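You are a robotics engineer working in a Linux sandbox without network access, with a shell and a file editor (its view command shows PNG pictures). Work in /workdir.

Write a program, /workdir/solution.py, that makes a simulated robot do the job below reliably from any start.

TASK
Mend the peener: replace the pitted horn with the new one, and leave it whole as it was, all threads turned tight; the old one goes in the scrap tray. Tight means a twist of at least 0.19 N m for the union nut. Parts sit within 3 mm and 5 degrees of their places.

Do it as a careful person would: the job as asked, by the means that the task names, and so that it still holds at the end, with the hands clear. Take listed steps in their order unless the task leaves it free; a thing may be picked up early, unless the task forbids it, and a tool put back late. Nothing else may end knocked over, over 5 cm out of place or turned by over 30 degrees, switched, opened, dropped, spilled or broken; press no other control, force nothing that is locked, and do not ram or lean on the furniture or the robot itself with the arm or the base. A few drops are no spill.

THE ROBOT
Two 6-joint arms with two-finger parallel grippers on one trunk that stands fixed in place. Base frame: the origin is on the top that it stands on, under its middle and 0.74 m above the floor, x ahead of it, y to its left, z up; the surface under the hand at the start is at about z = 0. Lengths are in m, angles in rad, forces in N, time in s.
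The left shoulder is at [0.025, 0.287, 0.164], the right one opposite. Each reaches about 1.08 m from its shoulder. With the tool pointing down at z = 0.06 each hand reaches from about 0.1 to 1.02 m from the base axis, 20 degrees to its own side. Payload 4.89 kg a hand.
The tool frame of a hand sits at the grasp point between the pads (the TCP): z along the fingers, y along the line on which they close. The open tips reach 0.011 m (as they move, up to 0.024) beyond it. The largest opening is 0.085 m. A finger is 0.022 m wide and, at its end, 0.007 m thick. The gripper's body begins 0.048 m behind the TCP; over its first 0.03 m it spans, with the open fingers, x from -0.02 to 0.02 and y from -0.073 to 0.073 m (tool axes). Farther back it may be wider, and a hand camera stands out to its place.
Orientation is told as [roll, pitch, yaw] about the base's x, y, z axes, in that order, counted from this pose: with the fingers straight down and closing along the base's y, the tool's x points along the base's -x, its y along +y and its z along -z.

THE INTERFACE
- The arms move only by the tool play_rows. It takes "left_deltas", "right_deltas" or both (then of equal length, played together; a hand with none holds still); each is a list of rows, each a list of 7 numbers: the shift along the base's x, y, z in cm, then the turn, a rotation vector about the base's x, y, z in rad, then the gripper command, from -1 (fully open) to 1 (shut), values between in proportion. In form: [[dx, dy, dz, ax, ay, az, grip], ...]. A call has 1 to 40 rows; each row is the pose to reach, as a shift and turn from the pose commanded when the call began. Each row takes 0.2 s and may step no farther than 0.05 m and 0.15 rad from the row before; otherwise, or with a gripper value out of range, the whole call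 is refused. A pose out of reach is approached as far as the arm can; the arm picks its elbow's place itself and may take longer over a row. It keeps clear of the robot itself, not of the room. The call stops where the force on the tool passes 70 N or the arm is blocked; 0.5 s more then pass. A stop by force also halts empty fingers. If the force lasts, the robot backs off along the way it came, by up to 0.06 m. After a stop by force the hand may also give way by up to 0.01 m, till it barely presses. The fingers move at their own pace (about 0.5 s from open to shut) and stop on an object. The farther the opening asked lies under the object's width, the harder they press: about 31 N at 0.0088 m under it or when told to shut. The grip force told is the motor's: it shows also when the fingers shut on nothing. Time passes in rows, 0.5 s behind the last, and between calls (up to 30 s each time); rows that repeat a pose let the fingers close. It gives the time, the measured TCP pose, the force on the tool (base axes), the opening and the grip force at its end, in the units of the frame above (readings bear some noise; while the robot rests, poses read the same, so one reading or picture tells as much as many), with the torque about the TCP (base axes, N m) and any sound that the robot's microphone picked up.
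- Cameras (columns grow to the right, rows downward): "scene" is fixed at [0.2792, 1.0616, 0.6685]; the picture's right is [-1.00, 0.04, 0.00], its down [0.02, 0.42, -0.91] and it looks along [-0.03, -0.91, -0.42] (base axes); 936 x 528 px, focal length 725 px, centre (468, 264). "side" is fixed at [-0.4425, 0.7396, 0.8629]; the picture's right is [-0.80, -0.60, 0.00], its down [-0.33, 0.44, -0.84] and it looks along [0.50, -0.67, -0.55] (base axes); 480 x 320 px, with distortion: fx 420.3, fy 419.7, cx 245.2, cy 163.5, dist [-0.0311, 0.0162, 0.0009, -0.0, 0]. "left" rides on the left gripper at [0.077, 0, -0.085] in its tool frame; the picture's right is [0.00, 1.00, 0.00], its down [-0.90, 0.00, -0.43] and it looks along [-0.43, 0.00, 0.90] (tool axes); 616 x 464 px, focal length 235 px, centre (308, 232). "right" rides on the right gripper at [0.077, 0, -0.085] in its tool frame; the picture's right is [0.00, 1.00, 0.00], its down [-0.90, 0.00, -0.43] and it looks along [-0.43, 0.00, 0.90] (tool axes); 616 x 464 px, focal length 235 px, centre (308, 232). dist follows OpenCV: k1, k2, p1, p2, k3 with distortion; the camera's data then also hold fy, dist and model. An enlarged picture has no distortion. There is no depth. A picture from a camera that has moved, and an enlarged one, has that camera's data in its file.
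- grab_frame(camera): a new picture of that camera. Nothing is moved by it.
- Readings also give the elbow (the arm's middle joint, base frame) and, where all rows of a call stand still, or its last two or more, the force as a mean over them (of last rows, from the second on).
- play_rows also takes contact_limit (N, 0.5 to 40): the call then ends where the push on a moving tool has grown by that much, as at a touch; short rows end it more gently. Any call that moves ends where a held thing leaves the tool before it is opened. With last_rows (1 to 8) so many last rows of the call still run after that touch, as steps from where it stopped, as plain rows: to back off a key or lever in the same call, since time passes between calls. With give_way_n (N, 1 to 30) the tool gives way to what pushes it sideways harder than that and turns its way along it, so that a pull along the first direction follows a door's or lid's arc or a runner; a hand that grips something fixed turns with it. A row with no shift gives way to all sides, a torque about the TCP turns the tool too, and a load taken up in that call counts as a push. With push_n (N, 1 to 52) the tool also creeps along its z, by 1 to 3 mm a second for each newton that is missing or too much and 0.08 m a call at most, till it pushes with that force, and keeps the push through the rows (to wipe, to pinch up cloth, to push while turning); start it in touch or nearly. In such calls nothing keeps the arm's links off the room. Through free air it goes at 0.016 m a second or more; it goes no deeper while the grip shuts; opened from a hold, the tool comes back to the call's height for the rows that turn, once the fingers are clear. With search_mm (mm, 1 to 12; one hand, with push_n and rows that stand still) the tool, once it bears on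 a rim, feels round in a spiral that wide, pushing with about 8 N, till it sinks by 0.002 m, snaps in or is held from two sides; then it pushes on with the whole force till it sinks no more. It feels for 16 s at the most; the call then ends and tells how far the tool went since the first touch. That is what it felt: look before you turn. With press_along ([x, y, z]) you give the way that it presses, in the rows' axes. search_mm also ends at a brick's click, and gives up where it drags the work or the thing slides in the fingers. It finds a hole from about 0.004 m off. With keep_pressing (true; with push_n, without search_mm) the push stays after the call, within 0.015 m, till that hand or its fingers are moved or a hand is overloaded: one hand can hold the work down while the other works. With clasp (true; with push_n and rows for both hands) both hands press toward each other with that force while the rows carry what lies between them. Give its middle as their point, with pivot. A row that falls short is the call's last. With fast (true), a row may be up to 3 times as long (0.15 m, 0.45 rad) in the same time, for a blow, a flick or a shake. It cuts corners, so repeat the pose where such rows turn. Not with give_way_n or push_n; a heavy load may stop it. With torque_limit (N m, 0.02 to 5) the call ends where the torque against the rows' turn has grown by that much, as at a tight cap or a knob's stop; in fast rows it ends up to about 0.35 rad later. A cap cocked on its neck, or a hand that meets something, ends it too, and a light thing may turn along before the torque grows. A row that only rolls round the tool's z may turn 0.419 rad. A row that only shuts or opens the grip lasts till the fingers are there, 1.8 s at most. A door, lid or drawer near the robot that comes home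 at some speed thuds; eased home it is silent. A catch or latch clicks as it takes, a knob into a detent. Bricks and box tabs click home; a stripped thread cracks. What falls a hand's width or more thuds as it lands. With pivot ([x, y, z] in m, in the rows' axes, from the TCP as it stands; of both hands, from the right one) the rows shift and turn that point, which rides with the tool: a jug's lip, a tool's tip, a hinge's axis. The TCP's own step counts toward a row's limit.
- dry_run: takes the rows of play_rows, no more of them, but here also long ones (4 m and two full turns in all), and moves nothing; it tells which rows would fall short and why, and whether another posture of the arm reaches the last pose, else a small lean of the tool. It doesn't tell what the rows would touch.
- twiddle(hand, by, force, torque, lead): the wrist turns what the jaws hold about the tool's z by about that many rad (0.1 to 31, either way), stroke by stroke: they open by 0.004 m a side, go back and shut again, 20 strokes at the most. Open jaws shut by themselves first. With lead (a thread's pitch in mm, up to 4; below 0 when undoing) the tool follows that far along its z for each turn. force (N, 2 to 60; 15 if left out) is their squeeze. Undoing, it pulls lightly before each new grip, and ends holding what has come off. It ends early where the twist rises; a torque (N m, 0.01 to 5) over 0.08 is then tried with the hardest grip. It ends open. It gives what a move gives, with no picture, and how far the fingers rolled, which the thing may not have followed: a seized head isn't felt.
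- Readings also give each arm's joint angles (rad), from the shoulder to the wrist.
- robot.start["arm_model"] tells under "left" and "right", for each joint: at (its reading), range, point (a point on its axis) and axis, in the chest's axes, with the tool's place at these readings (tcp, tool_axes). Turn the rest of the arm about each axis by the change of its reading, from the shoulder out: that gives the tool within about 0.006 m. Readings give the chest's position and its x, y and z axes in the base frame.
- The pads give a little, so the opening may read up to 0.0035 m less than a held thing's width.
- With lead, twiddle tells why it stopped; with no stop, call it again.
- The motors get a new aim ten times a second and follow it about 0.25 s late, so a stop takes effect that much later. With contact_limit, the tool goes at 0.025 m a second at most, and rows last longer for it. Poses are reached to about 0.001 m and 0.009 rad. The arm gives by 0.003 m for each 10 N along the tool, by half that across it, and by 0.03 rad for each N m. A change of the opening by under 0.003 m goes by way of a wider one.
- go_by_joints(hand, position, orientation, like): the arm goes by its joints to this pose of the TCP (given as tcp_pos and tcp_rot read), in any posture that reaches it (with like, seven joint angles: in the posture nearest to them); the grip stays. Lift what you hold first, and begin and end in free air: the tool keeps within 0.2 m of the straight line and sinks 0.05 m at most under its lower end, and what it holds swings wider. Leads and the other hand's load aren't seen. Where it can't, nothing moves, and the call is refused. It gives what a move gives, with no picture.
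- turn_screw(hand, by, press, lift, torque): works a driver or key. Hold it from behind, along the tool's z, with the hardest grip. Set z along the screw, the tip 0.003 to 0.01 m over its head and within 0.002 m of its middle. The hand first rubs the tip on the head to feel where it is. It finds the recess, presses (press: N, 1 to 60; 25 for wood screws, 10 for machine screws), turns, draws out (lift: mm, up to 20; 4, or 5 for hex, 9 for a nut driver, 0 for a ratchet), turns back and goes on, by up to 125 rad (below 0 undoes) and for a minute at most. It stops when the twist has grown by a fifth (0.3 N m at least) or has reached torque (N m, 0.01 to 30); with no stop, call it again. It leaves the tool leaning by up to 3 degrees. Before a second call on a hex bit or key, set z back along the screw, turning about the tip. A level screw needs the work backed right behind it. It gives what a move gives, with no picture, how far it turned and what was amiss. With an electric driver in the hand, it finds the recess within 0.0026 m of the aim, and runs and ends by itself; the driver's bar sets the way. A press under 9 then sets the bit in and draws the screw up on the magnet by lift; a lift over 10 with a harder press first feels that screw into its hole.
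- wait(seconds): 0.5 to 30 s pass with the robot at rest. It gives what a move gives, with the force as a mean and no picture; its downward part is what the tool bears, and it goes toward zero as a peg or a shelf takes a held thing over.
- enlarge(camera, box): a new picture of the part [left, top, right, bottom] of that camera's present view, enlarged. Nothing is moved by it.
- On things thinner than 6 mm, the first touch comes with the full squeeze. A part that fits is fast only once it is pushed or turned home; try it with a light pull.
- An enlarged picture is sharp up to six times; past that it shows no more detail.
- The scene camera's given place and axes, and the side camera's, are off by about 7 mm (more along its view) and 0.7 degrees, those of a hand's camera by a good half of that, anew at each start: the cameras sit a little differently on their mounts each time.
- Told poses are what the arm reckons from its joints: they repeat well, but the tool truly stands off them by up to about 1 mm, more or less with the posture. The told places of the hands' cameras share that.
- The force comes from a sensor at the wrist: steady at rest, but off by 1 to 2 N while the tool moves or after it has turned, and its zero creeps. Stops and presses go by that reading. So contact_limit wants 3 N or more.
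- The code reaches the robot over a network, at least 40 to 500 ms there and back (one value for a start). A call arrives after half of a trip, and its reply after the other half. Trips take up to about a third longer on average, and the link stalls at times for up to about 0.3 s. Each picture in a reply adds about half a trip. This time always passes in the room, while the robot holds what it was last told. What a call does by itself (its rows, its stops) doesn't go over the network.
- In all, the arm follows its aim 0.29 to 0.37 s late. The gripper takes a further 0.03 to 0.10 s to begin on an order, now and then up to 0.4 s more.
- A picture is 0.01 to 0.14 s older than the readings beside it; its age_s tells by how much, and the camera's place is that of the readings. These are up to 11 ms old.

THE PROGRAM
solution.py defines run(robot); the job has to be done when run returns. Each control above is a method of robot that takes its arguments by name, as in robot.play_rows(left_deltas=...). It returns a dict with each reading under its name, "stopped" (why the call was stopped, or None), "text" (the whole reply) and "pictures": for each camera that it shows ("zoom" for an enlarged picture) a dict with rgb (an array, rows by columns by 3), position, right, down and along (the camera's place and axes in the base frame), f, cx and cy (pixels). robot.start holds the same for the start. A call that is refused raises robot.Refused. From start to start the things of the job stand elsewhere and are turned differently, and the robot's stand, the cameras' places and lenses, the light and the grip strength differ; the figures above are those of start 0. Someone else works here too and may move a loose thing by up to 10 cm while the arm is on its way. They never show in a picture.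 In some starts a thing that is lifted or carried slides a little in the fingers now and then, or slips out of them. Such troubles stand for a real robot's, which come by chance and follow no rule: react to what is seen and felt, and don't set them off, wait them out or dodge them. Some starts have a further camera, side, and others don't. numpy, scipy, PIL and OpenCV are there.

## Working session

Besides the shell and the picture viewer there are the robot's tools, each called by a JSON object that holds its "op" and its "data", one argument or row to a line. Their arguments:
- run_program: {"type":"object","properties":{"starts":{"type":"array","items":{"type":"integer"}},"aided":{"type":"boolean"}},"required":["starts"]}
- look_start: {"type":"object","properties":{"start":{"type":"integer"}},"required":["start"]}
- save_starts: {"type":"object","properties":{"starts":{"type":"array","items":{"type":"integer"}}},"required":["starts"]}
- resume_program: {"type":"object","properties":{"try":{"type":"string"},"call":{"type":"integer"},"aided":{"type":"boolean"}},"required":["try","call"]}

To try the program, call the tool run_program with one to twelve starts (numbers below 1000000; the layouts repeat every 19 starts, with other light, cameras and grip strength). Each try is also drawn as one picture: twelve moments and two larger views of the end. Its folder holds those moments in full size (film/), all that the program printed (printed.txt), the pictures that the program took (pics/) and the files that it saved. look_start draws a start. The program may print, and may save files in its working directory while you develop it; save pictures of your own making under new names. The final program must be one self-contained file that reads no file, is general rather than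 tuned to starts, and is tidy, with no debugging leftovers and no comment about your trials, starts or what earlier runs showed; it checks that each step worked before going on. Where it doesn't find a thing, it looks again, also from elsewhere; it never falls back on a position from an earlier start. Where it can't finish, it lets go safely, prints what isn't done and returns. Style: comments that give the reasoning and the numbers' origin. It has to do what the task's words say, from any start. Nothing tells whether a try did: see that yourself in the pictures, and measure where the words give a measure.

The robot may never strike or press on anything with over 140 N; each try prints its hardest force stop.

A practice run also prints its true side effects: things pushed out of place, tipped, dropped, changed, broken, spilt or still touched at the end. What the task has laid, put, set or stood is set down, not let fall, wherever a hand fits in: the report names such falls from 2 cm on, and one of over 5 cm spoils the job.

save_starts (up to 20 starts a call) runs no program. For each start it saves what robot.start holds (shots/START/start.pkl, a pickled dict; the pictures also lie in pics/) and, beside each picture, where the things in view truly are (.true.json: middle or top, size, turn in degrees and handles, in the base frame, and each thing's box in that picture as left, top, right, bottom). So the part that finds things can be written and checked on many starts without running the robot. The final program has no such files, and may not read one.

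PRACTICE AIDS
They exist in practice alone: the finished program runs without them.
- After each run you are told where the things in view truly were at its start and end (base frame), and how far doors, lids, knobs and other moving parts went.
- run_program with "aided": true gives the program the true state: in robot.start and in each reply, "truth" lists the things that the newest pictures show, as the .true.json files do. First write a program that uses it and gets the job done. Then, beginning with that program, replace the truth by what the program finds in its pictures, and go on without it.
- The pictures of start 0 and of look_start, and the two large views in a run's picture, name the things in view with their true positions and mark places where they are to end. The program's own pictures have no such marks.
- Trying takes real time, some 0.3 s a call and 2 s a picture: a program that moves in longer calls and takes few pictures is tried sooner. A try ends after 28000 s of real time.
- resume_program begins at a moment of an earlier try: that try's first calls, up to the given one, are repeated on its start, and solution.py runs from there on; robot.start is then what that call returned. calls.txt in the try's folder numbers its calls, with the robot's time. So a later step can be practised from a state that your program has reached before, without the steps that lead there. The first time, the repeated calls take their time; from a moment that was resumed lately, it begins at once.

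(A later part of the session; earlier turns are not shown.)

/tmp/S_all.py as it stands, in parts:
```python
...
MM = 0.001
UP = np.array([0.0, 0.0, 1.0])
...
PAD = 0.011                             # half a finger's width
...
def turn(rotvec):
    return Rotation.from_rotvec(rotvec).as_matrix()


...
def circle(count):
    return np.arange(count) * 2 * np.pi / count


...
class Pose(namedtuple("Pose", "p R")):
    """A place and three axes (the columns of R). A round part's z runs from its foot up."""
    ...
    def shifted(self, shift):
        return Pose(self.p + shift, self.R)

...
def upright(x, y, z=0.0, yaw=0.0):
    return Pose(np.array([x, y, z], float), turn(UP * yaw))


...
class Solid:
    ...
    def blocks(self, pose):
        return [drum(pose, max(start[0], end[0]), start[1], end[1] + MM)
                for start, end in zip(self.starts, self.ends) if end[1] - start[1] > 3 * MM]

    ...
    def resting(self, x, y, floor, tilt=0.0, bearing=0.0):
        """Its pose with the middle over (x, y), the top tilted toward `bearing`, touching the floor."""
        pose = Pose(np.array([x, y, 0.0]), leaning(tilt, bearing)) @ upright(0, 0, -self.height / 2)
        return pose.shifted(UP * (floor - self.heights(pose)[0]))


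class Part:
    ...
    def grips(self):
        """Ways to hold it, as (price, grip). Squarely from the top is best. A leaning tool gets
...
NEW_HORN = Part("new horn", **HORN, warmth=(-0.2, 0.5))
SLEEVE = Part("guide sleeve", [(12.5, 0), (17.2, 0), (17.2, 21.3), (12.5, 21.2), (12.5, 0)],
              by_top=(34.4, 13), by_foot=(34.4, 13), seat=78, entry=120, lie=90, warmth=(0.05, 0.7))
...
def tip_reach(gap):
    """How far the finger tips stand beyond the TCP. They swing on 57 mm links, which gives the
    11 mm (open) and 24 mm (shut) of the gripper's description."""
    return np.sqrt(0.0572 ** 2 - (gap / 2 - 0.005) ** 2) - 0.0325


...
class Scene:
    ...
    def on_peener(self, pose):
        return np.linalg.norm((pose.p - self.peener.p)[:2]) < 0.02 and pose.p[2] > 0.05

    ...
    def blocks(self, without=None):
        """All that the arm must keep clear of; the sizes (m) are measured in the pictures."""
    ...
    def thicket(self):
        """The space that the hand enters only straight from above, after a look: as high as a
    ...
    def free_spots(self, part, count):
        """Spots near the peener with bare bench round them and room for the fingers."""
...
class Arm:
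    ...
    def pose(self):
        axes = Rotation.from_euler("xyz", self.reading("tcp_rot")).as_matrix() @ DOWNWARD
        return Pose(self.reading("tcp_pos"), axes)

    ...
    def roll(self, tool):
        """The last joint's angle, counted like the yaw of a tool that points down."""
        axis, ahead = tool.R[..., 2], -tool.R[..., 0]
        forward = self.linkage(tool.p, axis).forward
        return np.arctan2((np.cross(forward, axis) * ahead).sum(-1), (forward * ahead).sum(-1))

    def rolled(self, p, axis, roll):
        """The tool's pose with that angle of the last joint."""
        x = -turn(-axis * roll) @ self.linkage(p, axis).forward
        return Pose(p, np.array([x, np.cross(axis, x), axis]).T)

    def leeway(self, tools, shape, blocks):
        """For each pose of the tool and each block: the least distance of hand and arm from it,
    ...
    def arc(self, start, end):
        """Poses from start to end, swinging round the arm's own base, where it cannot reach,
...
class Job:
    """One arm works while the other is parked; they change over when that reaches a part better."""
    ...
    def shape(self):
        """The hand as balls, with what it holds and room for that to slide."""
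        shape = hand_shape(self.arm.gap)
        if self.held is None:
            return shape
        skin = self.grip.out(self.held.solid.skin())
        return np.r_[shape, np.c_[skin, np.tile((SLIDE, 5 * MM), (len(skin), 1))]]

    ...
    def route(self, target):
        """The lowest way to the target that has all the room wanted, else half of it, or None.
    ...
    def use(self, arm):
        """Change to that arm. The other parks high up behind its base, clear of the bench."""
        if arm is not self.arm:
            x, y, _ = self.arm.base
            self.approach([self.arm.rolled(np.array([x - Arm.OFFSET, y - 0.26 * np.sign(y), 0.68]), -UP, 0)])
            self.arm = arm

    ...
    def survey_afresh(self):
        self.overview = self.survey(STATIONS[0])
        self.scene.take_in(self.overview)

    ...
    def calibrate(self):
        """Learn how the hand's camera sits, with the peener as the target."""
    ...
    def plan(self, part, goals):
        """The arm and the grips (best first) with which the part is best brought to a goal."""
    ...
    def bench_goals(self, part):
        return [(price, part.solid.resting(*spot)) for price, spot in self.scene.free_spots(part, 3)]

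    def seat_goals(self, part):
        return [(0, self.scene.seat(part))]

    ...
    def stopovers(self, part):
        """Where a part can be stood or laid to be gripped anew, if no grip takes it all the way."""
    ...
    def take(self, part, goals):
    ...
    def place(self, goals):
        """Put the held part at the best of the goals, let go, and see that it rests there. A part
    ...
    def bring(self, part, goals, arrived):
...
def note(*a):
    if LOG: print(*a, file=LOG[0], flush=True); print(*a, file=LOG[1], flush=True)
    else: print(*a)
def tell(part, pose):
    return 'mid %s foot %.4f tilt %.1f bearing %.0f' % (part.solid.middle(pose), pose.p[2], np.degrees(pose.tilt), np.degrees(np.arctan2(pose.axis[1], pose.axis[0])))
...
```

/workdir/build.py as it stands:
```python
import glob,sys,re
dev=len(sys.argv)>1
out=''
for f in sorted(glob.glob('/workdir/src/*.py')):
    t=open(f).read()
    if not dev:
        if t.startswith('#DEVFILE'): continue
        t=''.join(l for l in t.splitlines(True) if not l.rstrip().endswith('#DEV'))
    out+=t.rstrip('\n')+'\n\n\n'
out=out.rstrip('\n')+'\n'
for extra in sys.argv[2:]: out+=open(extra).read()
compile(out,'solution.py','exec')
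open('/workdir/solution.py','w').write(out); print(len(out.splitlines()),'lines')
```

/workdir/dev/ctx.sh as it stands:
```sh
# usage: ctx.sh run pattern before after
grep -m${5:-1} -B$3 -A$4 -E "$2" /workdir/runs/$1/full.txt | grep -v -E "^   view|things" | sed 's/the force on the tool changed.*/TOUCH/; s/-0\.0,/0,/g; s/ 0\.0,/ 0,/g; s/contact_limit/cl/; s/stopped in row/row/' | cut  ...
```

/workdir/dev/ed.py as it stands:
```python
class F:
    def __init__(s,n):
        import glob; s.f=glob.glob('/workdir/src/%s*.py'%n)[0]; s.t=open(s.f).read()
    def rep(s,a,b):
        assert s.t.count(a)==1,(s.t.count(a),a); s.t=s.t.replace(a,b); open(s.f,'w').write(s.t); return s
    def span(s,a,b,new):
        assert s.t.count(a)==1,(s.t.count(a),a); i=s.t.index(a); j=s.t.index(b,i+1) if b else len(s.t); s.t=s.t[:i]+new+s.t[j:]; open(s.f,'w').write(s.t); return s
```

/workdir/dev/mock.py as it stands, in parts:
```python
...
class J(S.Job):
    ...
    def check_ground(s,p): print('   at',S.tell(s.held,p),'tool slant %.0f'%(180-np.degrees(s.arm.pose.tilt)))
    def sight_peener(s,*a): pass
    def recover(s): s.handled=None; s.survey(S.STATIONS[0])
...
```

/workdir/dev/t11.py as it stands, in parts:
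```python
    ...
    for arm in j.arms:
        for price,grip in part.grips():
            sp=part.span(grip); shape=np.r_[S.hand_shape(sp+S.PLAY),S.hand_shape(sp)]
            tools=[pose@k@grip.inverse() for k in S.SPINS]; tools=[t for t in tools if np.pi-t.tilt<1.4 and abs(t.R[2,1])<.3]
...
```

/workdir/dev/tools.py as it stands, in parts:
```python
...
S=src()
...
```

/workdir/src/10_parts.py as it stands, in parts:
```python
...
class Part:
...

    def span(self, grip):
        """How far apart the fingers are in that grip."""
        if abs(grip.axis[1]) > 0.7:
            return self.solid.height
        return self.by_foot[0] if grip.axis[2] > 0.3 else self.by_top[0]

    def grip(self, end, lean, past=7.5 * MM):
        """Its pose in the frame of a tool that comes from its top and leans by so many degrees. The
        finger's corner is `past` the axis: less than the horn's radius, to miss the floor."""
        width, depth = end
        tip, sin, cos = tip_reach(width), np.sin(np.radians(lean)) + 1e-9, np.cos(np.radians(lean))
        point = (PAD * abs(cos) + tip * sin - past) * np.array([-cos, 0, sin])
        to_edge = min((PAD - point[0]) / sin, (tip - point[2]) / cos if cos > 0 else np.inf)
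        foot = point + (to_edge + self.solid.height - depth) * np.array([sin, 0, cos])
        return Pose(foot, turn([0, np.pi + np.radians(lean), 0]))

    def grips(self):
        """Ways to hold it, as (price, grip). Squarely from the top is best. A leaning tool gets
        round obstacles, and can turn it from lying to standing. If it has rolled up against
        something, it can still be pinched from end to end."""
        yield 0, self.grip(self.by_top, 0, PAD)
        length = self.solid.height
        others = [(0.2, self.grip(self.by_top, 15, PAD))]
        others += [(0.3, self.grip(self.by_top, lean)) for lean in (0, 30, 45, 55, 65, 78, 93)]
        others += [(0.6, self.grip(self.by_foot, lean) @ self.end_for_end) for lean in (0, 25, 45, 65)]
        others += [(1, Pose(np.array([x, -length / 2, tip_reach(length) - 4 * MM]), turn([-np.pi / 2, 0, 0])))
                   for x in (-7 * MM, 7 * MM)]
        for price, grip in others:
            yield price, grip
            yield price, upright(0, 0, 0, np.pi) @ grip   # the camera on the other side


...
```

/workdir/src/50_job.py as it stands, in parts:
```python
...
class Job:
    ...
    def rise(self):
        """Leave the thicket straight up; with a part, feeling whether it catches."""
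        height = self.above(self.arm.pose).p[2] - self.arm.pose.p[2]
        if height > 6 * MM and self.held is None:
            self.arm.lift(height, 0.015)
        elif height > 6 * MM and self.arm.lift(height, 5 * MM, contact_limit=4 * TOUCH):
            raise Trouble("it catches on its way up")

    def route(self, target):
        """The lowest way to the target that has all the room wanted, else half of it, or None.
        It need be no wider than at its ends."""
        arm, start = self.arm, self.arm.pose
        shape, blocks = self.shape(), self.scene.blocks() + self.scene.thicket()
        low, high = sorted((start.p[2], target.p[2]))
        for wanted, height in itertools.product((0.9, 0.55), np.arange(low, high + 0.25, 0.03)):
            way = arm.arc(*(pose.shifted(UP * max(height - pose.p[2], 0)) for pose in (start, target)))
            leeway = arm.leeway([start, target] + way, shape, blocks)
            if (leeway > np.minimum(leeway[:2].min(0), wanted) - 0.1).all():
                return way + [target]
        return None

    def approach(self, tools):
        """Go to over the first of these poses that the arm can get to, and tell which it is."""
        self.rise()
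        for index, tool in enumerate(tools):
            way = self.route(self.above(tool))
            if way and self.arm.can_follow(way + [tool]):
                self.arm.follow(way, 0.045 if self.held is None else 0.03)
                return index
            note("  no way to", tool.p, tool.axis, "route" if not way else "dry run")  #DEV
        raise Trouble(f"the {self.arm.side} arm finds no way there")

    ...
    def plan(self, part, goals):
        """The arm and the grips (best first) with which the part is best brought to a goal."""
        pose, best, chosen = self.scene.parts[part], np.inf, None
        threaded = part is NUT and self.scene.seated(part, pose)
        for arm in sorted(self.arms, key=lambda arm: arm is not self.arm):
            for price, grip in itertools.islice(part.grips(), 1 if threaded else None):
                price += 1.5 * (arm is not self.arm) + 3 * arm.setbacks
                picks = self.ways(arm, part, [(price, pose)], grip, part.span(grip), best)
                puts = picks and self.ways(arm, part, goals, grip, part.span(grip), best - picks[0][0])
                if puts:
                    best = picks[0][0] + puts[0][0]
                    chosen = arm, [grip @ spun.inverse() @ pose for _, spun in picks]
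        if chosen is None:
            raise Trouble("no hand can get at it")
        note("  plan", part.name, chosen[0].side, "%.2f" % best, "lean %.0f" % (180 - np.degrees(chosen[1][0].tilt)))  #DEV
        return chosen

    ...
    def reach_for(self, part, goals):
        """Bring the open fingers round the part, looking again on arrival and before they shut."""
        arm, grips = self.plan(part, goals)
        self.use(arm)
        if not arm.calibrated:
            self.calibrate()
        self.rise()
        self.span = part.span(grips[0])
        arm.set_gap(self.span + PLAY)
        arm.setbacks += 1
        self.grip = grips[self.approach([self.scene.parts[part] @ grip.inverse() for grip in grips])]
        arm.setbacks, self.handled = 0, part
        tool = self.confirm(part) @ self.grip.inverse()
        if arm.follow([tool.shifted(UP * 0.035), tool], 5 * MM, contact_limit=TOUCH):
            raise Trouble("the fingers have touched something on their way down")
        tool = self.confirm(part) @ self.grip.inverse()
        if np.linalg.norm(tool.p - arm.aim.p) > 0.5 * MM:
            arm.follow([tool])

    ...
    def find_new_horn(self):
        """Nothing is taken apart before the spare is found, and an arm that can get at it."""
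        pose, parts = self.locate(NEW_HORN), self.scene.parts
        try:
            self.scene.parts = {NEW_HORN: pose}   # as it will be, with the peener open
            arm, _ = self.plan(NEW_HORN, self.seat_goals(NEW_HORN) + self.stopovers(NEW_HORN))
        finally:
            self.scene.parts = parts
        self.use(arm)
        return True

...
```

```bash
cd /workdir/dev && cat > e23.py <<'E'
from ed import F
f=F('10')
f.span("    def span(self, grip):","    def grip(self, end","")
f.span("    def grips(self):","\n\nHORN =",'''    def grips(self):
        """Ways to hold it, as (price, grip, width). Squarely from the top is best. A leaning tool gets
        round obstacles, and can turn it from lying to standing. If it has rolled up against
        something, it can still be pinched from end to end."""
        top, foot, length = self.by_top, self.by_foot, self.solid.height
        yield 0, self.grip(top, 0, PAD), top[0]
        others = [(0.2, self.grip(top, 15, PAD), top[0])]
        others += [(0.3, self.grip(top, lean), top[0]) for lean in (0, 30, 45, 55, 65, 78, 93)]
        others += [(0.6, self.grip(foot, lean) @ self.end_for_end, foot[0]) for lean in (0, 25, 45, 65, 85)]
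        others += [(1, Pose(np.array([x, -length / 2, tip_reach(length) - 4 * MM]), turn([-np.pi / 2, 0, 0])), length)
                   for x in (-7 * MM, 7 * MM)]
        for price, grip, width in others:
            yield price, grip, width
            yield price, upright(0, 0, 0, np.pi) @ grip, width   # the camera on the other side
''')
f=F('50')
f.rep("for price, grip in itertools.islice","for price, grip, span in itertools.islice")
f.t=f.t.replace("grip, part.span(grip), best","grip, span, best")
f.rep("chosen = arm, [grip @","chosen = arm, span, [grip @")
f.rep("chosen[1][0].tilt","chosen[2][0].tilt")
f.rep('"""The arm and the grips (best first)','"""The arm, the width and the grips (best first)')
f.rep("arm, grips = self.plan(part, goals)","arm, self.span, grips = self.plan(part, goals)")
f.rep("        self.span = part.span(grips[0])\n","")
f.rep("arm, _ = self.plan(NEW_HORN, self.seat_goals(NEW_HORN) + self.stopovers(NEW_HORN))","arm = self.plan(NEW_HORN, self.seat_goals(NEW_HORN) + self.stopovers(NEW_HORN))[0]")
t=open('t11.py').read().replace("for price,grip in","for price,grip,sp in").replace("sp=part.span(grip); ",""); open('t11.py','w').write(t)
t=open('mock.py').read().replace("    def sight_peener",'''    def route(s,target):
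        w=super().route(target)
        if w is None:
            arm=s.arm; start=arm.pose; blocks=s.scene.blocks()+s.scene.thicket(); names=[str(b.pose.p.round(2)) for b in blocks]+['self','reach','roll']; o=[]
            low,high=sorted((start.p[2],target.p[2]))
            for h in np.arange(low,high+.25,.09):
                lw=arm.leeway([start,target]+arm.arc(*(p.shifted(S.UP*max(h-p.p[2],0)) for p in (start,target))),s.shape(),blocks); k=lw.min(0).argmin(); o.append('%s %.2f@%d'%(names[k],lw.min(),lw[:,k].argmin()-2))
            print('NOROUTE',arm.side,start.p,start.axis,target.p,target.axis,o,file=sys.stderr)
        return w
    def sight_peener'''); open('mock.py','w').write(t)
E
python3 e23.py; cd ..; python3 build.py dev; cd dev; rm /tmp/fail_*; (python3 t10.py 1 40 > /tmp/a.txt 2>&1 & python3 t10.py 2 40 > /tmp/b.txt 2>&1; wait); cat /tmp/a.txt /tmp/b.txt | grep -E "^FAIL|TROUBLE|Error|NOROUTE" | cut -c1-260 | uniq -w 40
```

```text
1658 lines
NOROUTE right [0.125 0.05  0.18 ] [ 0.  0. -1.] [-0.0811 -0.0552  0.0993] [ 0.8014  0.4232 -0.4226] ['[0.   0.   0.09] -1.87@10', '[-0.12  0.    0.59] -1.81@7', '[-0.12  0.    0.59] -1.83@10', '[-0.12  0.    0.59] -3.17@11']
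NOROUTE right [ 0.38 -0.    0.36] [-0.  0. -1.] [-0.0811 -0.0552  0.0993] [ 0.8014  0.4232 -0.4226] ['[-0.12  0.    0.59] -2.65@10', '[-0.12  0.    0.59] -1.35@10', '[-0.12  0.    0.59] -2.72@11', '[-0.12  0.    0.59] -2.61@11', '[-0.12  0.    0.59] -1.80@11',
FAIL 18 union nut mid [-0.0662 -0.0474  0.0195] foot 0.0390 tilt 180.0 bearing -122 | 19s  right 17.03 lean 115 TROUBLE x the right arm finds no way there  right 18.49 lean 115
NOROUTE right [0.225 0.05  0.18 ] [-0.  0. -1.] [-0.0024 -0.1342  0.1089] [ 0.2979 -0.1363 -0.9448] ['[ 0.22  0.05 -0.42] -0.87@2', '[ 0.   -1.31  0.  ] -0.38@12', '[ 0.   -1.31  0.  ] -0.73@12', '[ 0.   -1.31  0.  ] -0.63@12']
NOROUTE right [-0.0024 -0.1342  0.1439] [ 0.2979 -0.1363 -0.9448] [0.2111 0.058  0.2066] [ 0.8471 -0.4891 -0.2079] ['[ 0.22  0.05 -0.42] -2.83@10', '[-0.12  0.    0.59] -1.83@4', '[-0.12  0.    0.59] -1.02@4', '[-0.12  0.    0.59] -0.67@4']
OK   2 union nut mid [ 0.0027 -0.1371  0.0234] foot 0.0234 tilt 90.0 bearing 105 | 13s  right 5.42 lean 78 TROUBLE x the right arm finds no way there  right 6.92 lean 78
FAIL 11 guide sleeve mid [-0.025   0.0632  0.0172] foot 0.0172 tilt 90.0 bearing 176 | 9s TROUBLE x no hand can get at it TROUBLE x no hand can get at it TROUBLE x no hand can get at it
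NOROUTE left [ 0.2  -0.14  0.36] [-0.  0. -1.] [0.0348 0.2273 0.0993] [ 0.7408  0.5221 -0.4226] ['[-0.12  0.    0.59] -1.18@8', '[-0.12  0.    0.59] -1.23@8', '[-0.12  0.    0.59] -1.10@8', '[-0.12  0.    0.59] -0.90@9', '[-0.12  0.    0.59] -0.76@9', '[-0.12 
FAIL 11 union nut mid [0.0281 0.0733 0.0234] foot 0.0234 tilt 90.0 bearing -170 | 8s TROUBLE x no hand can get at it TROUBLE x no hand can get at it TROUBLE x no hand can get at it
FAIL 5 union nut mid [0.0738 0.0268 0.0234] foot 0.0234 tilt 90.0 bearing 61 | 8s TROUBLE x no hand can get at it TROUBLE x no hand can get at it TROUBLE x no hand can get at it
NOROUTE right [0.153  0.2502 0.1455] [ 0.0003  0.0087 -1.    ] [ 0.1067 -0.105   0.1355] [-0.0087 -0.     -1.    ] ['[ 0.18  0.15 -0.46] -0.57@4', '[ 0.   -1.31  0.  ] -0.56@12', '[ 0.   -1.31  0.  ] -0.67@12']
FAIL 11 guide sleeve mid [ 0.0139 -0.0707  0.0172] foot 0.0172 tilt 90.0 bearing 80 | 9s TROUBLE x no hand can get at it TROUBLE x no hand can get at it TROUBLE x no hand can get at it
```

```bash
cd /workdir/dev && cat > e24.py <<'E'
from ed import F
f=F('50')
f.span("    def route(self, target):","    def approach",'''    def route(self, target):
        """A way to the target with all the room wanted, else with half of it, or None; it need be
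        no wider than at its ends. Low arcs are tried first, then higher ones, then detours."""
        arm, ends = self.arm, [self.arm.pose, target]
        shape, blocks = self.shape(), self.scene.blocks() + self.scene.thicket()
        low, high = sorted(end.p[2] for end in ends)
        at_ends = arm.leeway(ends, shape, blocks).min(0)

        def ways():
            for height in np.arange(low, high + 0.25, 0.03):
                yield arm.arc(*(end.shifted(UP * max(height - end.p[2], 0)) for end in ends))
            for point in itertools.product((0.3, 0.2, 0.4), (0, -0.17, 0.17), (0.25, 0.38)):
                via = arm.rolled(np.array(point), -UP, np.mean([arm.roll(end) for end in ends]))
                yield arm.arc(ends[0], via) + arm.arc(via, target)

        return next((way + [target] for wanted in (0.9, 0.55) for way in ways()
                     if (arm.leeway(way, shape, blocks) > np.minimum(at_ends, wanted) - 0.1).all()), None)

''')
E
python3 e24.py; cd ..; python3 build.py dev; cd dev; rm /tmp/fail_*; (python3 t10.py 1 40 > /tmp/a.txt 2>&1 & python3 t10.py 2 40 > /tmp/b.txt 2>&1; wait); cat /tmp/a.txt /tmp/b.txt | grep -E "^FAIL|TROUBLE|Error|NOROUTE" | cut -c1-260 | uniq -w 40; python3 mock.py 2>&1 | grep -E "====|plan new|TROUBLE|FAIL|END|NOROUTE|Error" | tr '\n' ' ' | sed 's/=======/\n/g' | cut -c1-200
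```

```text
1663 lines
NOROUTE right [0.125 0.05  0.18 ] [ 0.  0. -1.] [-0.0811 -0.0552  0.0993] [ 0.8014  0.4232 -0.4226] ['[0.   0.   0.09] -1.87@10', '[-0.12  0.    0.59] -1.81@7', '[-0.12  0.    0.59] -1.83@10', '[-0.12  0.    0.59] -3.17@11']
NOROUTE right [ 0.38 -0.    0.36] [-0.  0. -1.] [-0.0811 -0.0552  0.0993] [ 0.8014  0.4232 -0.4226] ['[-0.12  0.    0.59] -2.65@10', '[-0.12  0.    0.59] -1.35@10', '[-0.12  0.    0.59] -2.72@11', '[-0.12  0.    0.59] -2.61@11', '[-0.12  0.    0.59] -1.80@11',
FAIL 18 union nut mid [-0.0662 -0.0474  0.0195] foot 0.0390 tilt 180.0 bearing -122 | 30s  right 17.03 lean 115 TROUBLE x the right arm finds no way there  right 18.49 lean 115
NOROUTE right [0.225 0.05  0.18 ] [-0.  0. -1.] [-0.0024 -0.1342  0.1089] [ 0.2979 -0.1363 -0.9448] ['[ 0.22  0.05 -0.42] -0.87@2', '[ 0.   -1.31  0.  ] -0.38@12', '[ 0.   -1.31  0.  ] -0.73@12', '[ 0.   -1.31  0.  ] -0.63@12']
FAIL 11 guide sleeve mid [-0.025   0.0632  0.0172] foot 0.0172 tilt 90.0 bearing 176 | 8s TROUBLE x no hand can get at it TROUBLE x no hand can get at it TROUBLE x no hand can get at it
FAIL 11 union nut mid [0.0281 0.0733 0.0234] foot 0.0234 tilt 90.0 bearing -170 | 9s TROUBLE x no hand can get at it TROUBLE x no hand can get at it TROUBLE x no hand can get at it
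FAIL 5 union nut mid [0.0738 0.0268 0.0234] foot 0.0234 tilt 90.0 bearing 61 | 9s TROUBLE x no hand can get at it TROUBLE x no hand can get at it TROUBLE x no hand can get at it
FAIL 11 guide sleeve mid [ 0.0139 -0.0707  0.0172] foot 0.0172 tilt 90.0 bearing 80 | 9s TROUBLE x no hand can get at it TROUBLE x no hand can get at it TROUBLE x no hand can get at it

 0   plan new horn left 0.42 lean 15   plan new horn left 0.44 lean 15 END 420.6000000000003 
 1   plan new horn left 13.93 lean 95   plan new horn left 14.26 lean 95   plan new horn left 2.12 lean 45 END 449.6000000000003 
 2   plan new horn left 2.23 lean 55   plan new horn left 2.23 lean 55 END 427.00000000000034 
 3   plan new horn left 0.00 lean 0   plan new horn left 0.01 lean 0 END 414.4000000000004 
 4   plan new horn left 0.03 lean 0   plan new horn left 0.03 lean 0 END 421.80000000000035 
 5   plan new horn left 0.35 lean 15   plan new horn left 0.35 lean 15 END 425.00000000000034 
 6   plan new horn left 0.00 lean 0   plan new horn left 0.00 lean 0 END 418.0000000000003 
 7   plan new horn left 2.12 lean 45   plan new horn left 2.15 lean 45 END 436.2000000000003 
 8   plan new horn left 2.56 lean 65   plan new horn left 2.61 lean 65 END 422.6000000000003 
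 9   plan new horn left 0.00 lean 0   plan new horn left 0.00 lean 0 END 413.80000000000047 
 10   plan new horn left 0.00 lean 0   plan new horn left 0.00 lean 0 END 415.60000000000036 
 11   plan new horn left 0.02 lean 0   plan new horn left 0.02 lean 0 END 425.00000000000034 
 12   plan new horn left 1.33 lean 30   plan new horn left 1.33 lean 30 END 416.8000000000003 
 13   plan new horn left 0.01 lean 0   plan new horn left 0.00 lean 0 END 417.6000000000003 
 14   plan new horn left 0.00 lean 0   plan new horn left 0.00 lean 0 END 416.4000000000003 
 15   plan new horn left 0.00 lean 0   plan new horn left 0.00 lean 0 END 417.00000000000045 
 16   plan new horn left 0.01 lean 0   plan new horn left 0.00 lean 0 END 417.6000000000005 
 17   plan new horn left 3.48 lean 78   plan new horn left 3.50 lean 78 END 421.60000000000025 
 18   plan new horn left 0.00 lean 0   plan new horn left 0.00 lean 0 END 415.8000000000003 
```

```bash
cd /workdir && cat > dev/x_odd.py <<'E'


_rng = [None]
def _take_off(self, part):
    if _rng[0] is None: _rng[0] = np.random.default_rng(int(abs(self.scene.peener.p[0]) * 1e7))
    rng = _rng[0]
    def goals(part):
        b0 = rng.uniform(0, 7)
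        return [(price + rng.uniform(0, 1.5), part.solid.resting(*spot, part.lie, b0 + b)) for price, spot in self.scene.free_spots(part, 3) for b in circle(8)]
    done = self.bring(part, goals, lambda _, pose: not self.scene.on_peener(pose))
    if done and part is not SLEEVE and rng.random() < 0.4:
        note("  TEST turn over", part.name)
        g = [(p, q @ part.end_for_end) for p, q in self.bench_goals(part)]
        self.take(part, g); self.place(g)
    return done
Job.take_off = _take_off
_put = Job.put_on; _forgot = set()
def _put_on(self, part):
    if part not in _forgot and part is not NEW_HORN:
        _forgot.add(part); note("  TEST forget", part.name, tell(part, self.scene.parts.pop(part)) if part in self.scene.parts else '')
        if _rng[0].random() < 0.3:
            note("  TEST other arm"); other = self.arms[self.arm is self.arms[0]]; self.use(other); other.calibrated = False; other.correction = upright(0, 0); self.calibrate()
        self.survey_afresh()
    return _put(self, part)
Job.put_on = _put_on
E
python3 build.py dev dev/x_odd.py
cat > dev/sum.sh <<'E'
for d in /workdir/runs/$1_*; do echo "$(basename $d): $(grep -E 'END' $d/log.txt | cut -d' ' -f2) | $(grep -v -E '^$' $d/printed.txt | sed 's/The peener is mended.*/DONE/; s/The union nut is down, and has taken a twist of//; s/While //' | tr '\n' '|' | cut -c1-${2:-600})"; done
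E
```

```text
1688 lines
```

{"op": "run_program", "data": {
  "starts": [38,41,44,47,51,54],
  "aided": true
}}

```text
start 38: the program crashed; ended at 825 s after 456 calls; force stops 0; side effects: none; picture: runs/013_start38/film.png
truly, at the start (base frame, m): shot chamber middle [0.175, 0.0, 0.121], turned -90.0 degrees; union nut middle [0.175, 0.0, 0.092], turned -90.0 degrees; scrap tray top [0.245, -0.22, 0.004], turned -90.0 degrees; leaflet middle [0.452, 0.005, 0.133], turned -89.0 degrees; grease tub middle [0.545, -0.61, 0.045], turned -105.0 degrees; horn stand middle [0.235, 0.2, 0.015], turned -90.0 degrees; scrap tray middle [0.245, -0.22, 0.014], turned -90.0 degrees
truly, at the end (base frame, m): 
While taking off the union nut: no hand can get at it.
While scrapping the pitted horn: it is no longer in the fingers.
While scrapping the pitted horn: the part has slipped out of the fingers.
While scrapping the pitted horn: it is nowhere to be seen.
While scrapping the pitted horn: it is nowhere to be seen.
While scrapping the pitted horn: it is nowhere to be seen.
While scrapping the pitted horn: it is nowhere to be seen.
While scrapping the pitted horn: it is nowhere to be seen.
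While scrapping the pitted horn: it is nowhere to be seen.
Traceback (most recent call last):
  File "solution.py", line 1602, in run
    job.persist(*to_do[0])
    ~~~~~~~~~~~^^^^^^^^^^^
  File "solution.py", line 1573, in persist
    raise Trouble(f"{what} has failed {TRIES} times")
<run_path>.Trouble: scrapping the pitted horn has failed 8 times

During handling of the above exception, another exception occurred:

Traceback (most recent call last):
  File "solution.py", line 1606, in run
    print(f"Giving up: {trouble}. Not done: {'; '.join(what for what, _, _ in to_do)}.")
                                             ~~~~~~~~~^^^^^^^^^^^^^^^^^^^^^^^^^^^^^^
  File "solution.py", line 1606, in <genexpr>
    print(f"Giving up: {trouble}. Not done: {'; '.join(what for what, _, _ in to_do)}.")
                                                                ^^^^^^^^^^
ValueError: not enough values to unpack (expected 3, got 2)

start 41: the program ran to its end; ended at 734 s after 320 calls; force stops 0; side effects: none; picture: runs/013_start41/film.png
truly, at the start (base frame, m): horn middle [0.338, -0.025, 0.028], turned 19.0 degrees; shot chamber middle [0.275, 0.05, 0.121], turned -90.0 degrees; union nut middle [0.275, 0.05, 0.092], turned -90.0 degrees; pitted horn middle [0.275, 0.05, 0.093], turned -90.0 degrees; scrap tray top [0.345, -0.17, 0.004], turned -90.0 degrees; leaflet middle [0.536, -0.048, 0.133], turned -83.0 degrees; scrap tray middle [0.345, -0.17, 0.014], turned -90.0 degrees; horn stand middle [0.335, 0.25, 0.015], turned -90.0 degrees
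truly, at the end (base frame, m): horn middle [0.275, 0.05, 0.093], turned 19.0 degrees; guide sleeve middle [0.276, 0.05, 0.089], turned -107.0 degrees; shot chamber middle [0.275, 0.05, 0.121], turned 85.0 degrees; union nut middle [0.275, 0.05, 0.092], turned 12.0 degrees; pitted horn middle [0.341, -0.157, 0.016], turned 11.0 degrees; scrap tray top [0.345, -0.17, 0.004], turned -90.0 degrees; scrap tray middle [0.345, -0.17, 0.014], turned -90.0 degrees; leaflet middle [0.536, -0.048, 0.133], turned -83.0 degrees; horn stand middle [0.335, 0.25, 0.015], turned -90.0 degrees
While putting on the shot chamber: the left arm finds no way there.
The union nut is down, and has taken a twist of 0.31 N m.
The peener is mended, and the pitted horn is in the scrap tray.

start 44: the program ran to its end; ended at 752 s after 401 calls; force stops 0; side effects: none; picture: runs/013_start44/film.png
truly, at the start (base frame, m): horn middle [0.353, 0.129, 0.028], turned 45.0 degrees; shot chamber middle [0.225, 0.05, 0.121], turned -90.0 degrees; union nut middle [0.225, 0.05, 0.092], turned -90.0 degrees; scrap tray top [0.295, -0.17, 0.004], turned -90.0 degrees; leaflet middle [0.51, 0.112, 0.133], turned -82.0 degrees; horn stand middle [0.285, 0.25, 0.015], turned -90.0 degrees; scrap tray middle [0.295, -0.17, 0.014], turned -90.0 degrees
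truly, at the end (base frame, m): horn middle [0.225, 0.05, 0.093], turned 30.0 degrees; guide sleeve middle [0.225, 0.049, 0.089], turned -178.0 degrees; shot chamber middle [0.225, 0.05, 0.121], turned -5.0 degrees; union nut middle [0.225, 0.05, 0.092], turned 6.0 degrees; pitted horn middle [0.291, -0.157, 0.016], turned 178.0 degrees; scrap tray top [0.295, -0.17, 0.004], turned -90.0 degrees; scrap tray middle [0.295, -0.17, 0.014], turned -90.0 degrees; leaflet middle [0.51, 0.112, 0.133], turned -82.0 degrees; horn stand middle [0.285, 0.25, 0.015], turned -90.0 degrees
While taking off the union nut: no hand can get at it.
While taking off the union nut: no hand can get at it.
While taking off the union nut: no hand can get at it.
While taking off the union nut: no hand can get at it.
The union nut is down, and has taken a twist of 0.32 N m.
The peener is mended, and the pitted horn is in the scrap tray.

start 47: the program ran to its end; ended at 667 s after 331 calls; force stops 0; side effects: none; picture: runs/013_start47/film.png
truly, at the start (base frame, m): horn middle [0.235, -0.005, 0.028], turned 30.0 degrees; shot chamber middle [0.325, 0.0, 0.121], turned -90.0 degrees; union nut middle [0.325, 0.0, 0.092], turned -90.0 degrees; scrap tray top [0.395, -0.22, 0.004], turned -90.0 degrees; leaflet middle [0.603, -0.115, 0.133], turned -88.0 degrees; horn stand middle [0.385, 0.2, 0.015], turned -90.0 degrees; scrap tray middle [0.395, -0.22, 0.014], turned -90.0 degrees
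truly, at the end (base frame, m): horn middle [0.325, 0.0, 0.093], turned 45.0 degrees; guide sleeve middle [0.325, 0.0, 0.089], turned -3.0 degrees; shot chamber middle [0.325, 0.0, 0.121], turned -110.0 degrees; union nut middle [0.325, 0.0, 0.092], turned 10.0 degrees; pitted horn middle [0.406, -0.22, 0.015], turned -65.0 degrees; scrap tray top [0.395, -0.22, 0.004], turned -90.0 degrees; scrap tray middle [0.395, -0.22, 0.014], turned -90.0 degrees; leaflet middle [0.603, -0.115, 0.133], turned -88.0 degrees
The union nut is down, and has taken a twist of 0.34 N m.
The peener is mended, and the pitted horn is in the scrap tray.

start 51: the program crashed; ended at 757 s after 314 calls; force stops 0; side effects: none; picture: runs/013_start51/film.png
truly, at the start (base frame, m): horn middle [0.115, 0.133, 0.028], turned -161.0 degrees; shot chamber middle [0.175, 0.0, 0.121], turned -90.0 degrees; union nut middle [0.175, 0.0, 0.092], turned -90.0 degrees; scrap tray top [0.245, -0.22, 0.004], turned -90.0 degrees; leaflet middle [0.46, 0.001, 0.133], turned -83.0 degrees
truly, at the end (base frame, m): horn middle [0.175, 0.0, 0.093], turned -160.0 degrees; guide sleeve middle [0.082, -0.25, 0.011], turned 76.0 degrees; shot chamber middle [0.303, -0.03, 0.016], turned 8.0 degrees; union nut middle [0.12, -0.134, 0.02], turned -6.0 degrees; pitted horn middle [0.257, -0.222, 0.016], turned -76.0 degrees; scrap tray top [0.245, -0.22, 0.004], turned -90.0 degrees; horn stand middle [0.235, 0.2, 0.015], turned -90.0 degrees; leaflet middle [0.46, 0.001, 0.133], turned -83.0 degrees
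While taking off the guide sleeve: it is no longer in the fingers.
While taking off the guide sleeve: the part has slipped out of the fingers.
While putting on the guide sleeve: it is nowhere to be seen.
While putting on the guide sleeve: it is nowhere to be seen.
While putting on the guide sleeve: it is nowhere to be seen.
While putting on the guide sleeve: it is nowhere to be seen.
While putting on the guide sleeve: it is nowhere to be seen.
While putting on the guide sleeve: it is nowhere to be seen.
While putting on the guide sleeve: it is nowhere to be seen.
While putting on the guide sleeve: it is nowhere to be seen.
Traceback (most recent call last):
  File "solution.py", line 1602, in run
    job.persist(*to_do[0])
    ~~~~~~~~~~~^^^^^^^^^^^
  File "solution.py", line 1573, in persist
    raise Trouble(f"{what} has failed {TRIES} times")
<run_path>.Trouble: putting on the guide sleeve has failed 8 times

During handling of the above exception, another exception occurred:

Traceback (most recent call last):
  File "solution.py", line 1606, in run
    print(f"Giving up: {trouble}. Not done: {'; '.join(what for what, _, _ in to_do)}.")
                                             ~~~~~~~~~^^^^^^^^^^^^^^^^^^^^^^^^^^^^^^
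  File "solution.py", line 1606, in <genexpr>
    print(f"Giving up: {trouble}. Not done: {'; '.join(what for what, _, _ in to_do)}.")
                                                                ^^^^^^^^^^
ValueError: not enough values to unpack (expected 3, got 2)

start 54: the program ran to its end; ended at 665 s after 391 calls; force stops 0; side effects: none; picture: runs/013_start54/film.png
truly, at the start (base frame, m): horn middle [0.321, 0.127, 0.028], turned -96.0 degrees; shot chamber middle [0.275, 0.0, 0.121], turned -90.0 degrees; union nut middle [0.275, 0.0, 0.092], turned -90.0 degrees; scrap tray top [0.345, -0.22, 0.004], turned -90.0 degrees; leaflet middle [0.557, 0.111, 0.133], turned -103.0 degrees; scrap tray middle [0.345, -0.22, 0.014], turned -90.0 degrees
truly, at the end (base frame, m): horn middle [0.275, 0.0, 0.093], turned -113.0 degrees; shot chamber middle [0.275, 0.0, 0.121], turned -48.0 degrees; union nut middle [0.275, 0.0, 0.092], turned 22.0 degrees; pitted horn middle [0.357, -0.218, 0.016], turned -75.0 degrees; scrap tray top [0.345, -0.22, 0.004], turned -90.0 degrees; scrap tray middle [0.345, -0.22, 0.014], turned -90.0 degrees; leaflet middle [0.557, 0.111, 0.133], turned -103.0 degrees; horn stand middle [0.261, 0.18, 0.015], turned -78.0 degrees
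While taking off the union nut: no hand can get at it.
While taking off the shot chamber: no hand can get at it.
While taking off the shot chamber: no hand can get at it.
While taking off the shot chamber: no hand can get at it.
While taking off the shot chamber: no hand can get at it.
While taking off the shot chamber: no hand can get at it.
While taking off the shot chamber: no hand can get at it.
The union nut is down, and has taken a twist of 0.32 N m.
The peener is mended, and the pitted horn is in the scrap tray.
```

```bash
cd /workdir && python3 - <<'E'
import sys; sys.path.insert(0,'dev')
from ed import F
F('50').rep("for what, _, _ in to_do","for what, _ in to_do")
E
awk '/== scrapping/{c++} c>=1 && c<=3' runs/013_start38/full.txt | grep -vE "view|things|likeness|peener shift" | grep -vE "TRUTH (horn|union|shot|guide|scrap|leaf|grease)" | sed 's/the force on the tool changed.*/TOUCH/; s/-0\.0,/0,/g; s/ 0\.0,/ 0,/g; s/contact_limit/cl/; s/stopped in row/row/' | cut -c1-210 | head -70
```

```text
== scrapping the pitted horn 282.4 cpu 36
  plan pitted horn left 2.24 lean 55
   #140 l 1 [0.0, 0, 0, 0, 0, 0, 0.25]  t 286.6 [0.1463, 0.1253, 0.1061] [-0.004, -0.44, -2.684] [-0.1, 0.9, -1.5] [-0.17, 0.06, 0.04] 0.0321 0.1  
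   #142 l 7 [4.22, -11.14, 5.54, -0.31, 0.42, 0.32, 0.25]  t 289.1 [0.1887, 0.0146, 0.1614] [-0.009, -0.958, -2.347] [0.7, 1.1, -0.2] [-0.15, 0.1, 0.05] 0.0321 0.0  
   #144 l 10 [0.03, 0, -4.5, 0, 0, 0, 0.25] {'cl': 5} t 292.4 [0.1889, 0.0136, 0.1163] [-0.009, -0.96, -2.347] [0.5, -0.5, 0.9] [0.13, -0.05, -0.07] 0.0321 0.1  
   #146 l 1 [-0.06, -0.05, 0, 0, 0, 0, 0.25]  t 293.8 [0.1878, 0.0134, 0.1162] [0.005, -0.963, -2.358] [0.2, -0.4, 0.0] [0.04, 0.03, -0.05] 0.0321 0.1  
   #147 l 1 [0.0, 0, 0, 0, 0, 0, 0.86]  t 295.1 [0.1877, 0.0135, 0.1162] [0.005, -0.963, -2.358] [0.3, 0, 0.8] [0.08, 0, -0.05] 0.018 44.9  
   #148 l 11 [0.0, 0, 5.5, 0, 0, 0, 0.86] {'cl': 20} t 298.1 [0.188, 0.0136, 0.1715] [0.005, -0.963, -2.358] [-0.6, 0, -0.9] [-0.03, -0.04, 0.04] 0.018 44.7  
     in hand 2 0.68 [ 0.  0. -0.] 0.0 deg | 0.64 [ 0.2 -0.  -0.4] 0.2 deg | 0.68 [ 0.  0. -0.] 0.0 deg |
   #151 l 18 [5.61, -24.73, -3.98, 1.57, -0.65, 0.59, 0.86]  t 304.0 [0.2441, -0.2339, 0.131] [0.004, 0.707, -1.571] [-2.3, 0.8, 1.4] [-0.21, -0.22, -0.11] 0.0057 0.1  
TROUBLE scrapping the pitted horn it is no longer in the fingers
== scrapping the pitted horn 304.0 cpu 40
   #153 l 14 [-2.44, 35.39, 22.86, -0.55, -0.55, 1.5, 0.86]  t 305.1 [0.2444, -0.234, 0.1318] [0.002, 0.707, -1.571] [-1.8, 0.8, 1.7] [-0.22, -0.17, -0.04] 0.0057 0.0 row 1 (left hand): the held thing left the 
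TROUBLE scrapping the pitted horn the part has slipped out of the fingers
== scrapping the pitted horn 305.1 cpu 40
   #155 l 14 [-2.44, 35.4, 22.82, -0.55, -0.55, 1.5, 0.86]  t 309.0 [0.2199, 0.1198, 0.3597] [0.0, 0.003, -0.003] [0.5, 4.1, 4.7] [-0.67, 0.22, 0.3] 0.0057 0.1  
   #158 l 5 [16.0, -11.99, 0.01, 0, 0, 0, 0.86]  t 311.4 [0.3796, -0.0002, 0.3595] [0.002, -0.001, 0.001] [0.1, 4.8, 5.4] [-0.79, 0.16, 0.29] 0.0057 0.0  
   #161 l 6 [-17.99, -13.99, 0.01, 0, 0, 0, 0.86]  t 314.0 [0.1994, -0.14, 0.3604] [0.002, -0.007, 0.002] [0.7, 4.9, 5.6] [-0.79, 0.28, 0.3] 0.0057 0.0  
  candidate pitted horn 0.15 mid [0.2367 0.1513 0.0184] foot 0.0210 tilt 95.5 bearing -4
  candidate pitted horn 0.14 mid [0.2245 0.2169 0.0392] foot 0.0117 tilt 0.0 bearing 0
  candidate pitted horn 0.14 mid [0.2269 0.2192 0.0408] foot 0.0683 tilt 180.0 bearing 0
  candidate pitted horn 0.1 mid [ 0.4805 -0.2265  0.0406] foot 0.0681 tilt 180.0 bearing 0
   #163 l 1 [0.0, 0, 0, 0, 0, 0, -1.0]  t 326.4 [0.2, -0.1398, 0.3603] [0.0, 0, 0.002] [0.9, 4.6, 5.1] [-0.75, 0.28, 0.3] 0.0852 0.0  
   #165 l 9 [3.68, 29.13, -26.67, 0, 0, 0.39, -1.0]  t 329.7 [0.2357, 0.1516, 0.0929] [0.0, 0, 0.391] [1.3, 5.2, 7.5] [-0.85, 0.38, 0.37] 0.0852 0.0  
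   #168 l 13 [0.03, -0.01, 0.01, 0, 0, 1.57, -1.0]  t 333.8 [0.2368, 0.1517, 0.0937] [0.0, 0.004, 1.967] [2.4, 7.7, 11.3] [-1.27, 0.67, 0.56] 0.0852 0.0  
  measured pitted horn mid [0.2306 0.1503 0.0206] foot 0.0293 tilt 108.4 bearing 178
   #170 l 1 [0.0, 0, 0, 0, 0, 0, -1.0]  t 336.4 [0.2368, 0.1517, 0.0936] [0.0, 0.003, 1.965] [2.3, 8.3, 11.4] [-1.36, 0.66, 0.56] 0.0852 0.1  
   #172 l 4 [-1.22, 6.55, 1.58, 0, 0, 0.39, -1.0]  t 338.4 [0.2242, 0.2171, 0.1092] [0.002, 0.004, 2.356] [3.2, 9.2, 11.8] [-1.5, 0.8, 0.58] 0.0852 0.1  
   #175 l 13 [0.01, -0.01, 0, 0, 0, -1.57, -1.0]  t 342.5 [0.2242, 0.217, 0.1091] [0.0, 0.005, 0.785] [2.7, 5.7, 7.9] [-0.94, 0.62, 0.41] 0.0852 0.0  
  measured pitted horn mid [0.23   0.2243 0.0308] foot 0.0572 tilt 163.9 bearing 49
   #178 l 16 [10.55, -47.69, 25.08, 0, 0, -1.99, -1.0]  t 348.4 [0.3303, -0.2598, 0.3594] [0.003, 0.005, -1.201] [-1.6, 1.8, 1.9] [-0.29, -0.18, 0.12] 0.0852 0.1  
   #181 l 9 [-5.01, 17.99, 0.02, 0, 0, -1.0, -1.0]  t 351.7 [0.2803, -0.08, 0.3599] [0.0, -0.007, -2.2] [-1.9, 0.2, -0.7] [-0.01, -0.31, 0.02] 0.0852 0.0  
   #184 l 28 [4.99, 34.0, 0, 0, 0, 3.4, -1.0]  t 358.7 [0.33, 0.2598, 0.36] [-0.003, 0.002, 1.201] [2.3, 7.2, 9.6] [-1.16, 0.59, 0.49] 0.0852 0.1  
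  candidate pitted horn 0.16 mid [0.2352 0.1506 0.0252] foot 0.0279 tilt 95.5 bearing 178
  candidate pitted horn 0.16 mid [0.245  0.1526 0.0406] foot 0.0681 tilt 180.0 bearing 0
  candidate pitted horn 0.07 mid [ 0.5434 -0.5679  0.041 ] foot 0.0685 tilt 180.0 bearing 0
  candidate pitted horn 0.06 mid [ 0.5275 -0.5634  0.0277] foot 0.0552 tilt 180.0 bearing -0
   #186 l 1 [0.0, 0, 0, 0, 0, 0, -1.0]  t 369.3 [0.3301, 0.2595, 0.36] [-0.002, 0, 1.199] [2.4, 7.6, 9.5] [-1.24, 0.62, 0.47] 0.0852 0.1  
   #188 l 7 [-9.48, -10.93, -26.48, 0, 0, -0.41, -1.0]  t 371.9 [0.235, 0.151, 0.0951] [0.002, 0.004, 0.784] [1.6, 6.1, 8.8] [-1.0, 0.44, 0.43] 0.0852 0.2  
   #191 l 13 [-2.12, 2.11, 3.0, 0, 0, -1.57, -1.0]  t 376.0 [0.2145, 0.1713, 0.1258] [-0.005, 0.004, -0.787] [-0.4, 2.7, 2.5] [-0.43, 0.02, 0.16] 0.0852 0.0  
   #194 l 13 [2.11, -2.11, -3.02, 0, 0, -1.57, -1.0]  t 380.3 [0.2354, 0.1507, 0.0951] [-0.005, -0.004, -2.354] [-2.6, 0.8, -0.8] [-0.09, -0.4, 0.0] 0.0852 0.0  
  measured pitted horn mid [0.2302 0.1509 0.014 ] foot 0.0172 tilt 96.8 bearing 178
   #196 l 1 [0.0, 0, 0, 0, 0, 0, -1.0]  t 383.7 [0.2355, 0.1507, 0.0952] [-0.005, -0.002, -2.353] [-2.4, 0.5, -0.3] [-0.05, -0.38, 0.0] 0.0852 0.0  
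   #198 l 1 [0.97, 0.19, 1.54, 0, 0, 0, -1.0]  t 385.1 [0.2448, 0.1527, 0.1106] [-0.003, -0.004, -2.353] [-2.5, 0.2, -0.8] [-0.01, -0.4, 0.01] 0.0852 0.0  
   #201 l 13 [-2.12, 2.12, 3.0, 0, 0, 1.57, -1.0]  t 389.2 [0.2234, 0.1736, 0.1403] [0.002, 0, -0.787] [0.3, 2.7, 3.0] [-0.43, 0.11, 0.16] 0.0852 0.1  
   #204 l 13 [2.13, -2.12, -2.99, 0, 0, 1.57, -1.0]  t 393.4 [0.2449, 0.152, 0.1103] [0.005, 0.002, 0.789] [1.6, 6.6, 8.8] [-1.07, 0.46, 0.43] 0.0852 0.0  
  measured pitted horn mid [0.2426 0.1558 0.0281] foot 0.0014 tilt 13.7 bearing 86
TROUBLE scrapping the pitted horn it is nowhere to be seen
```

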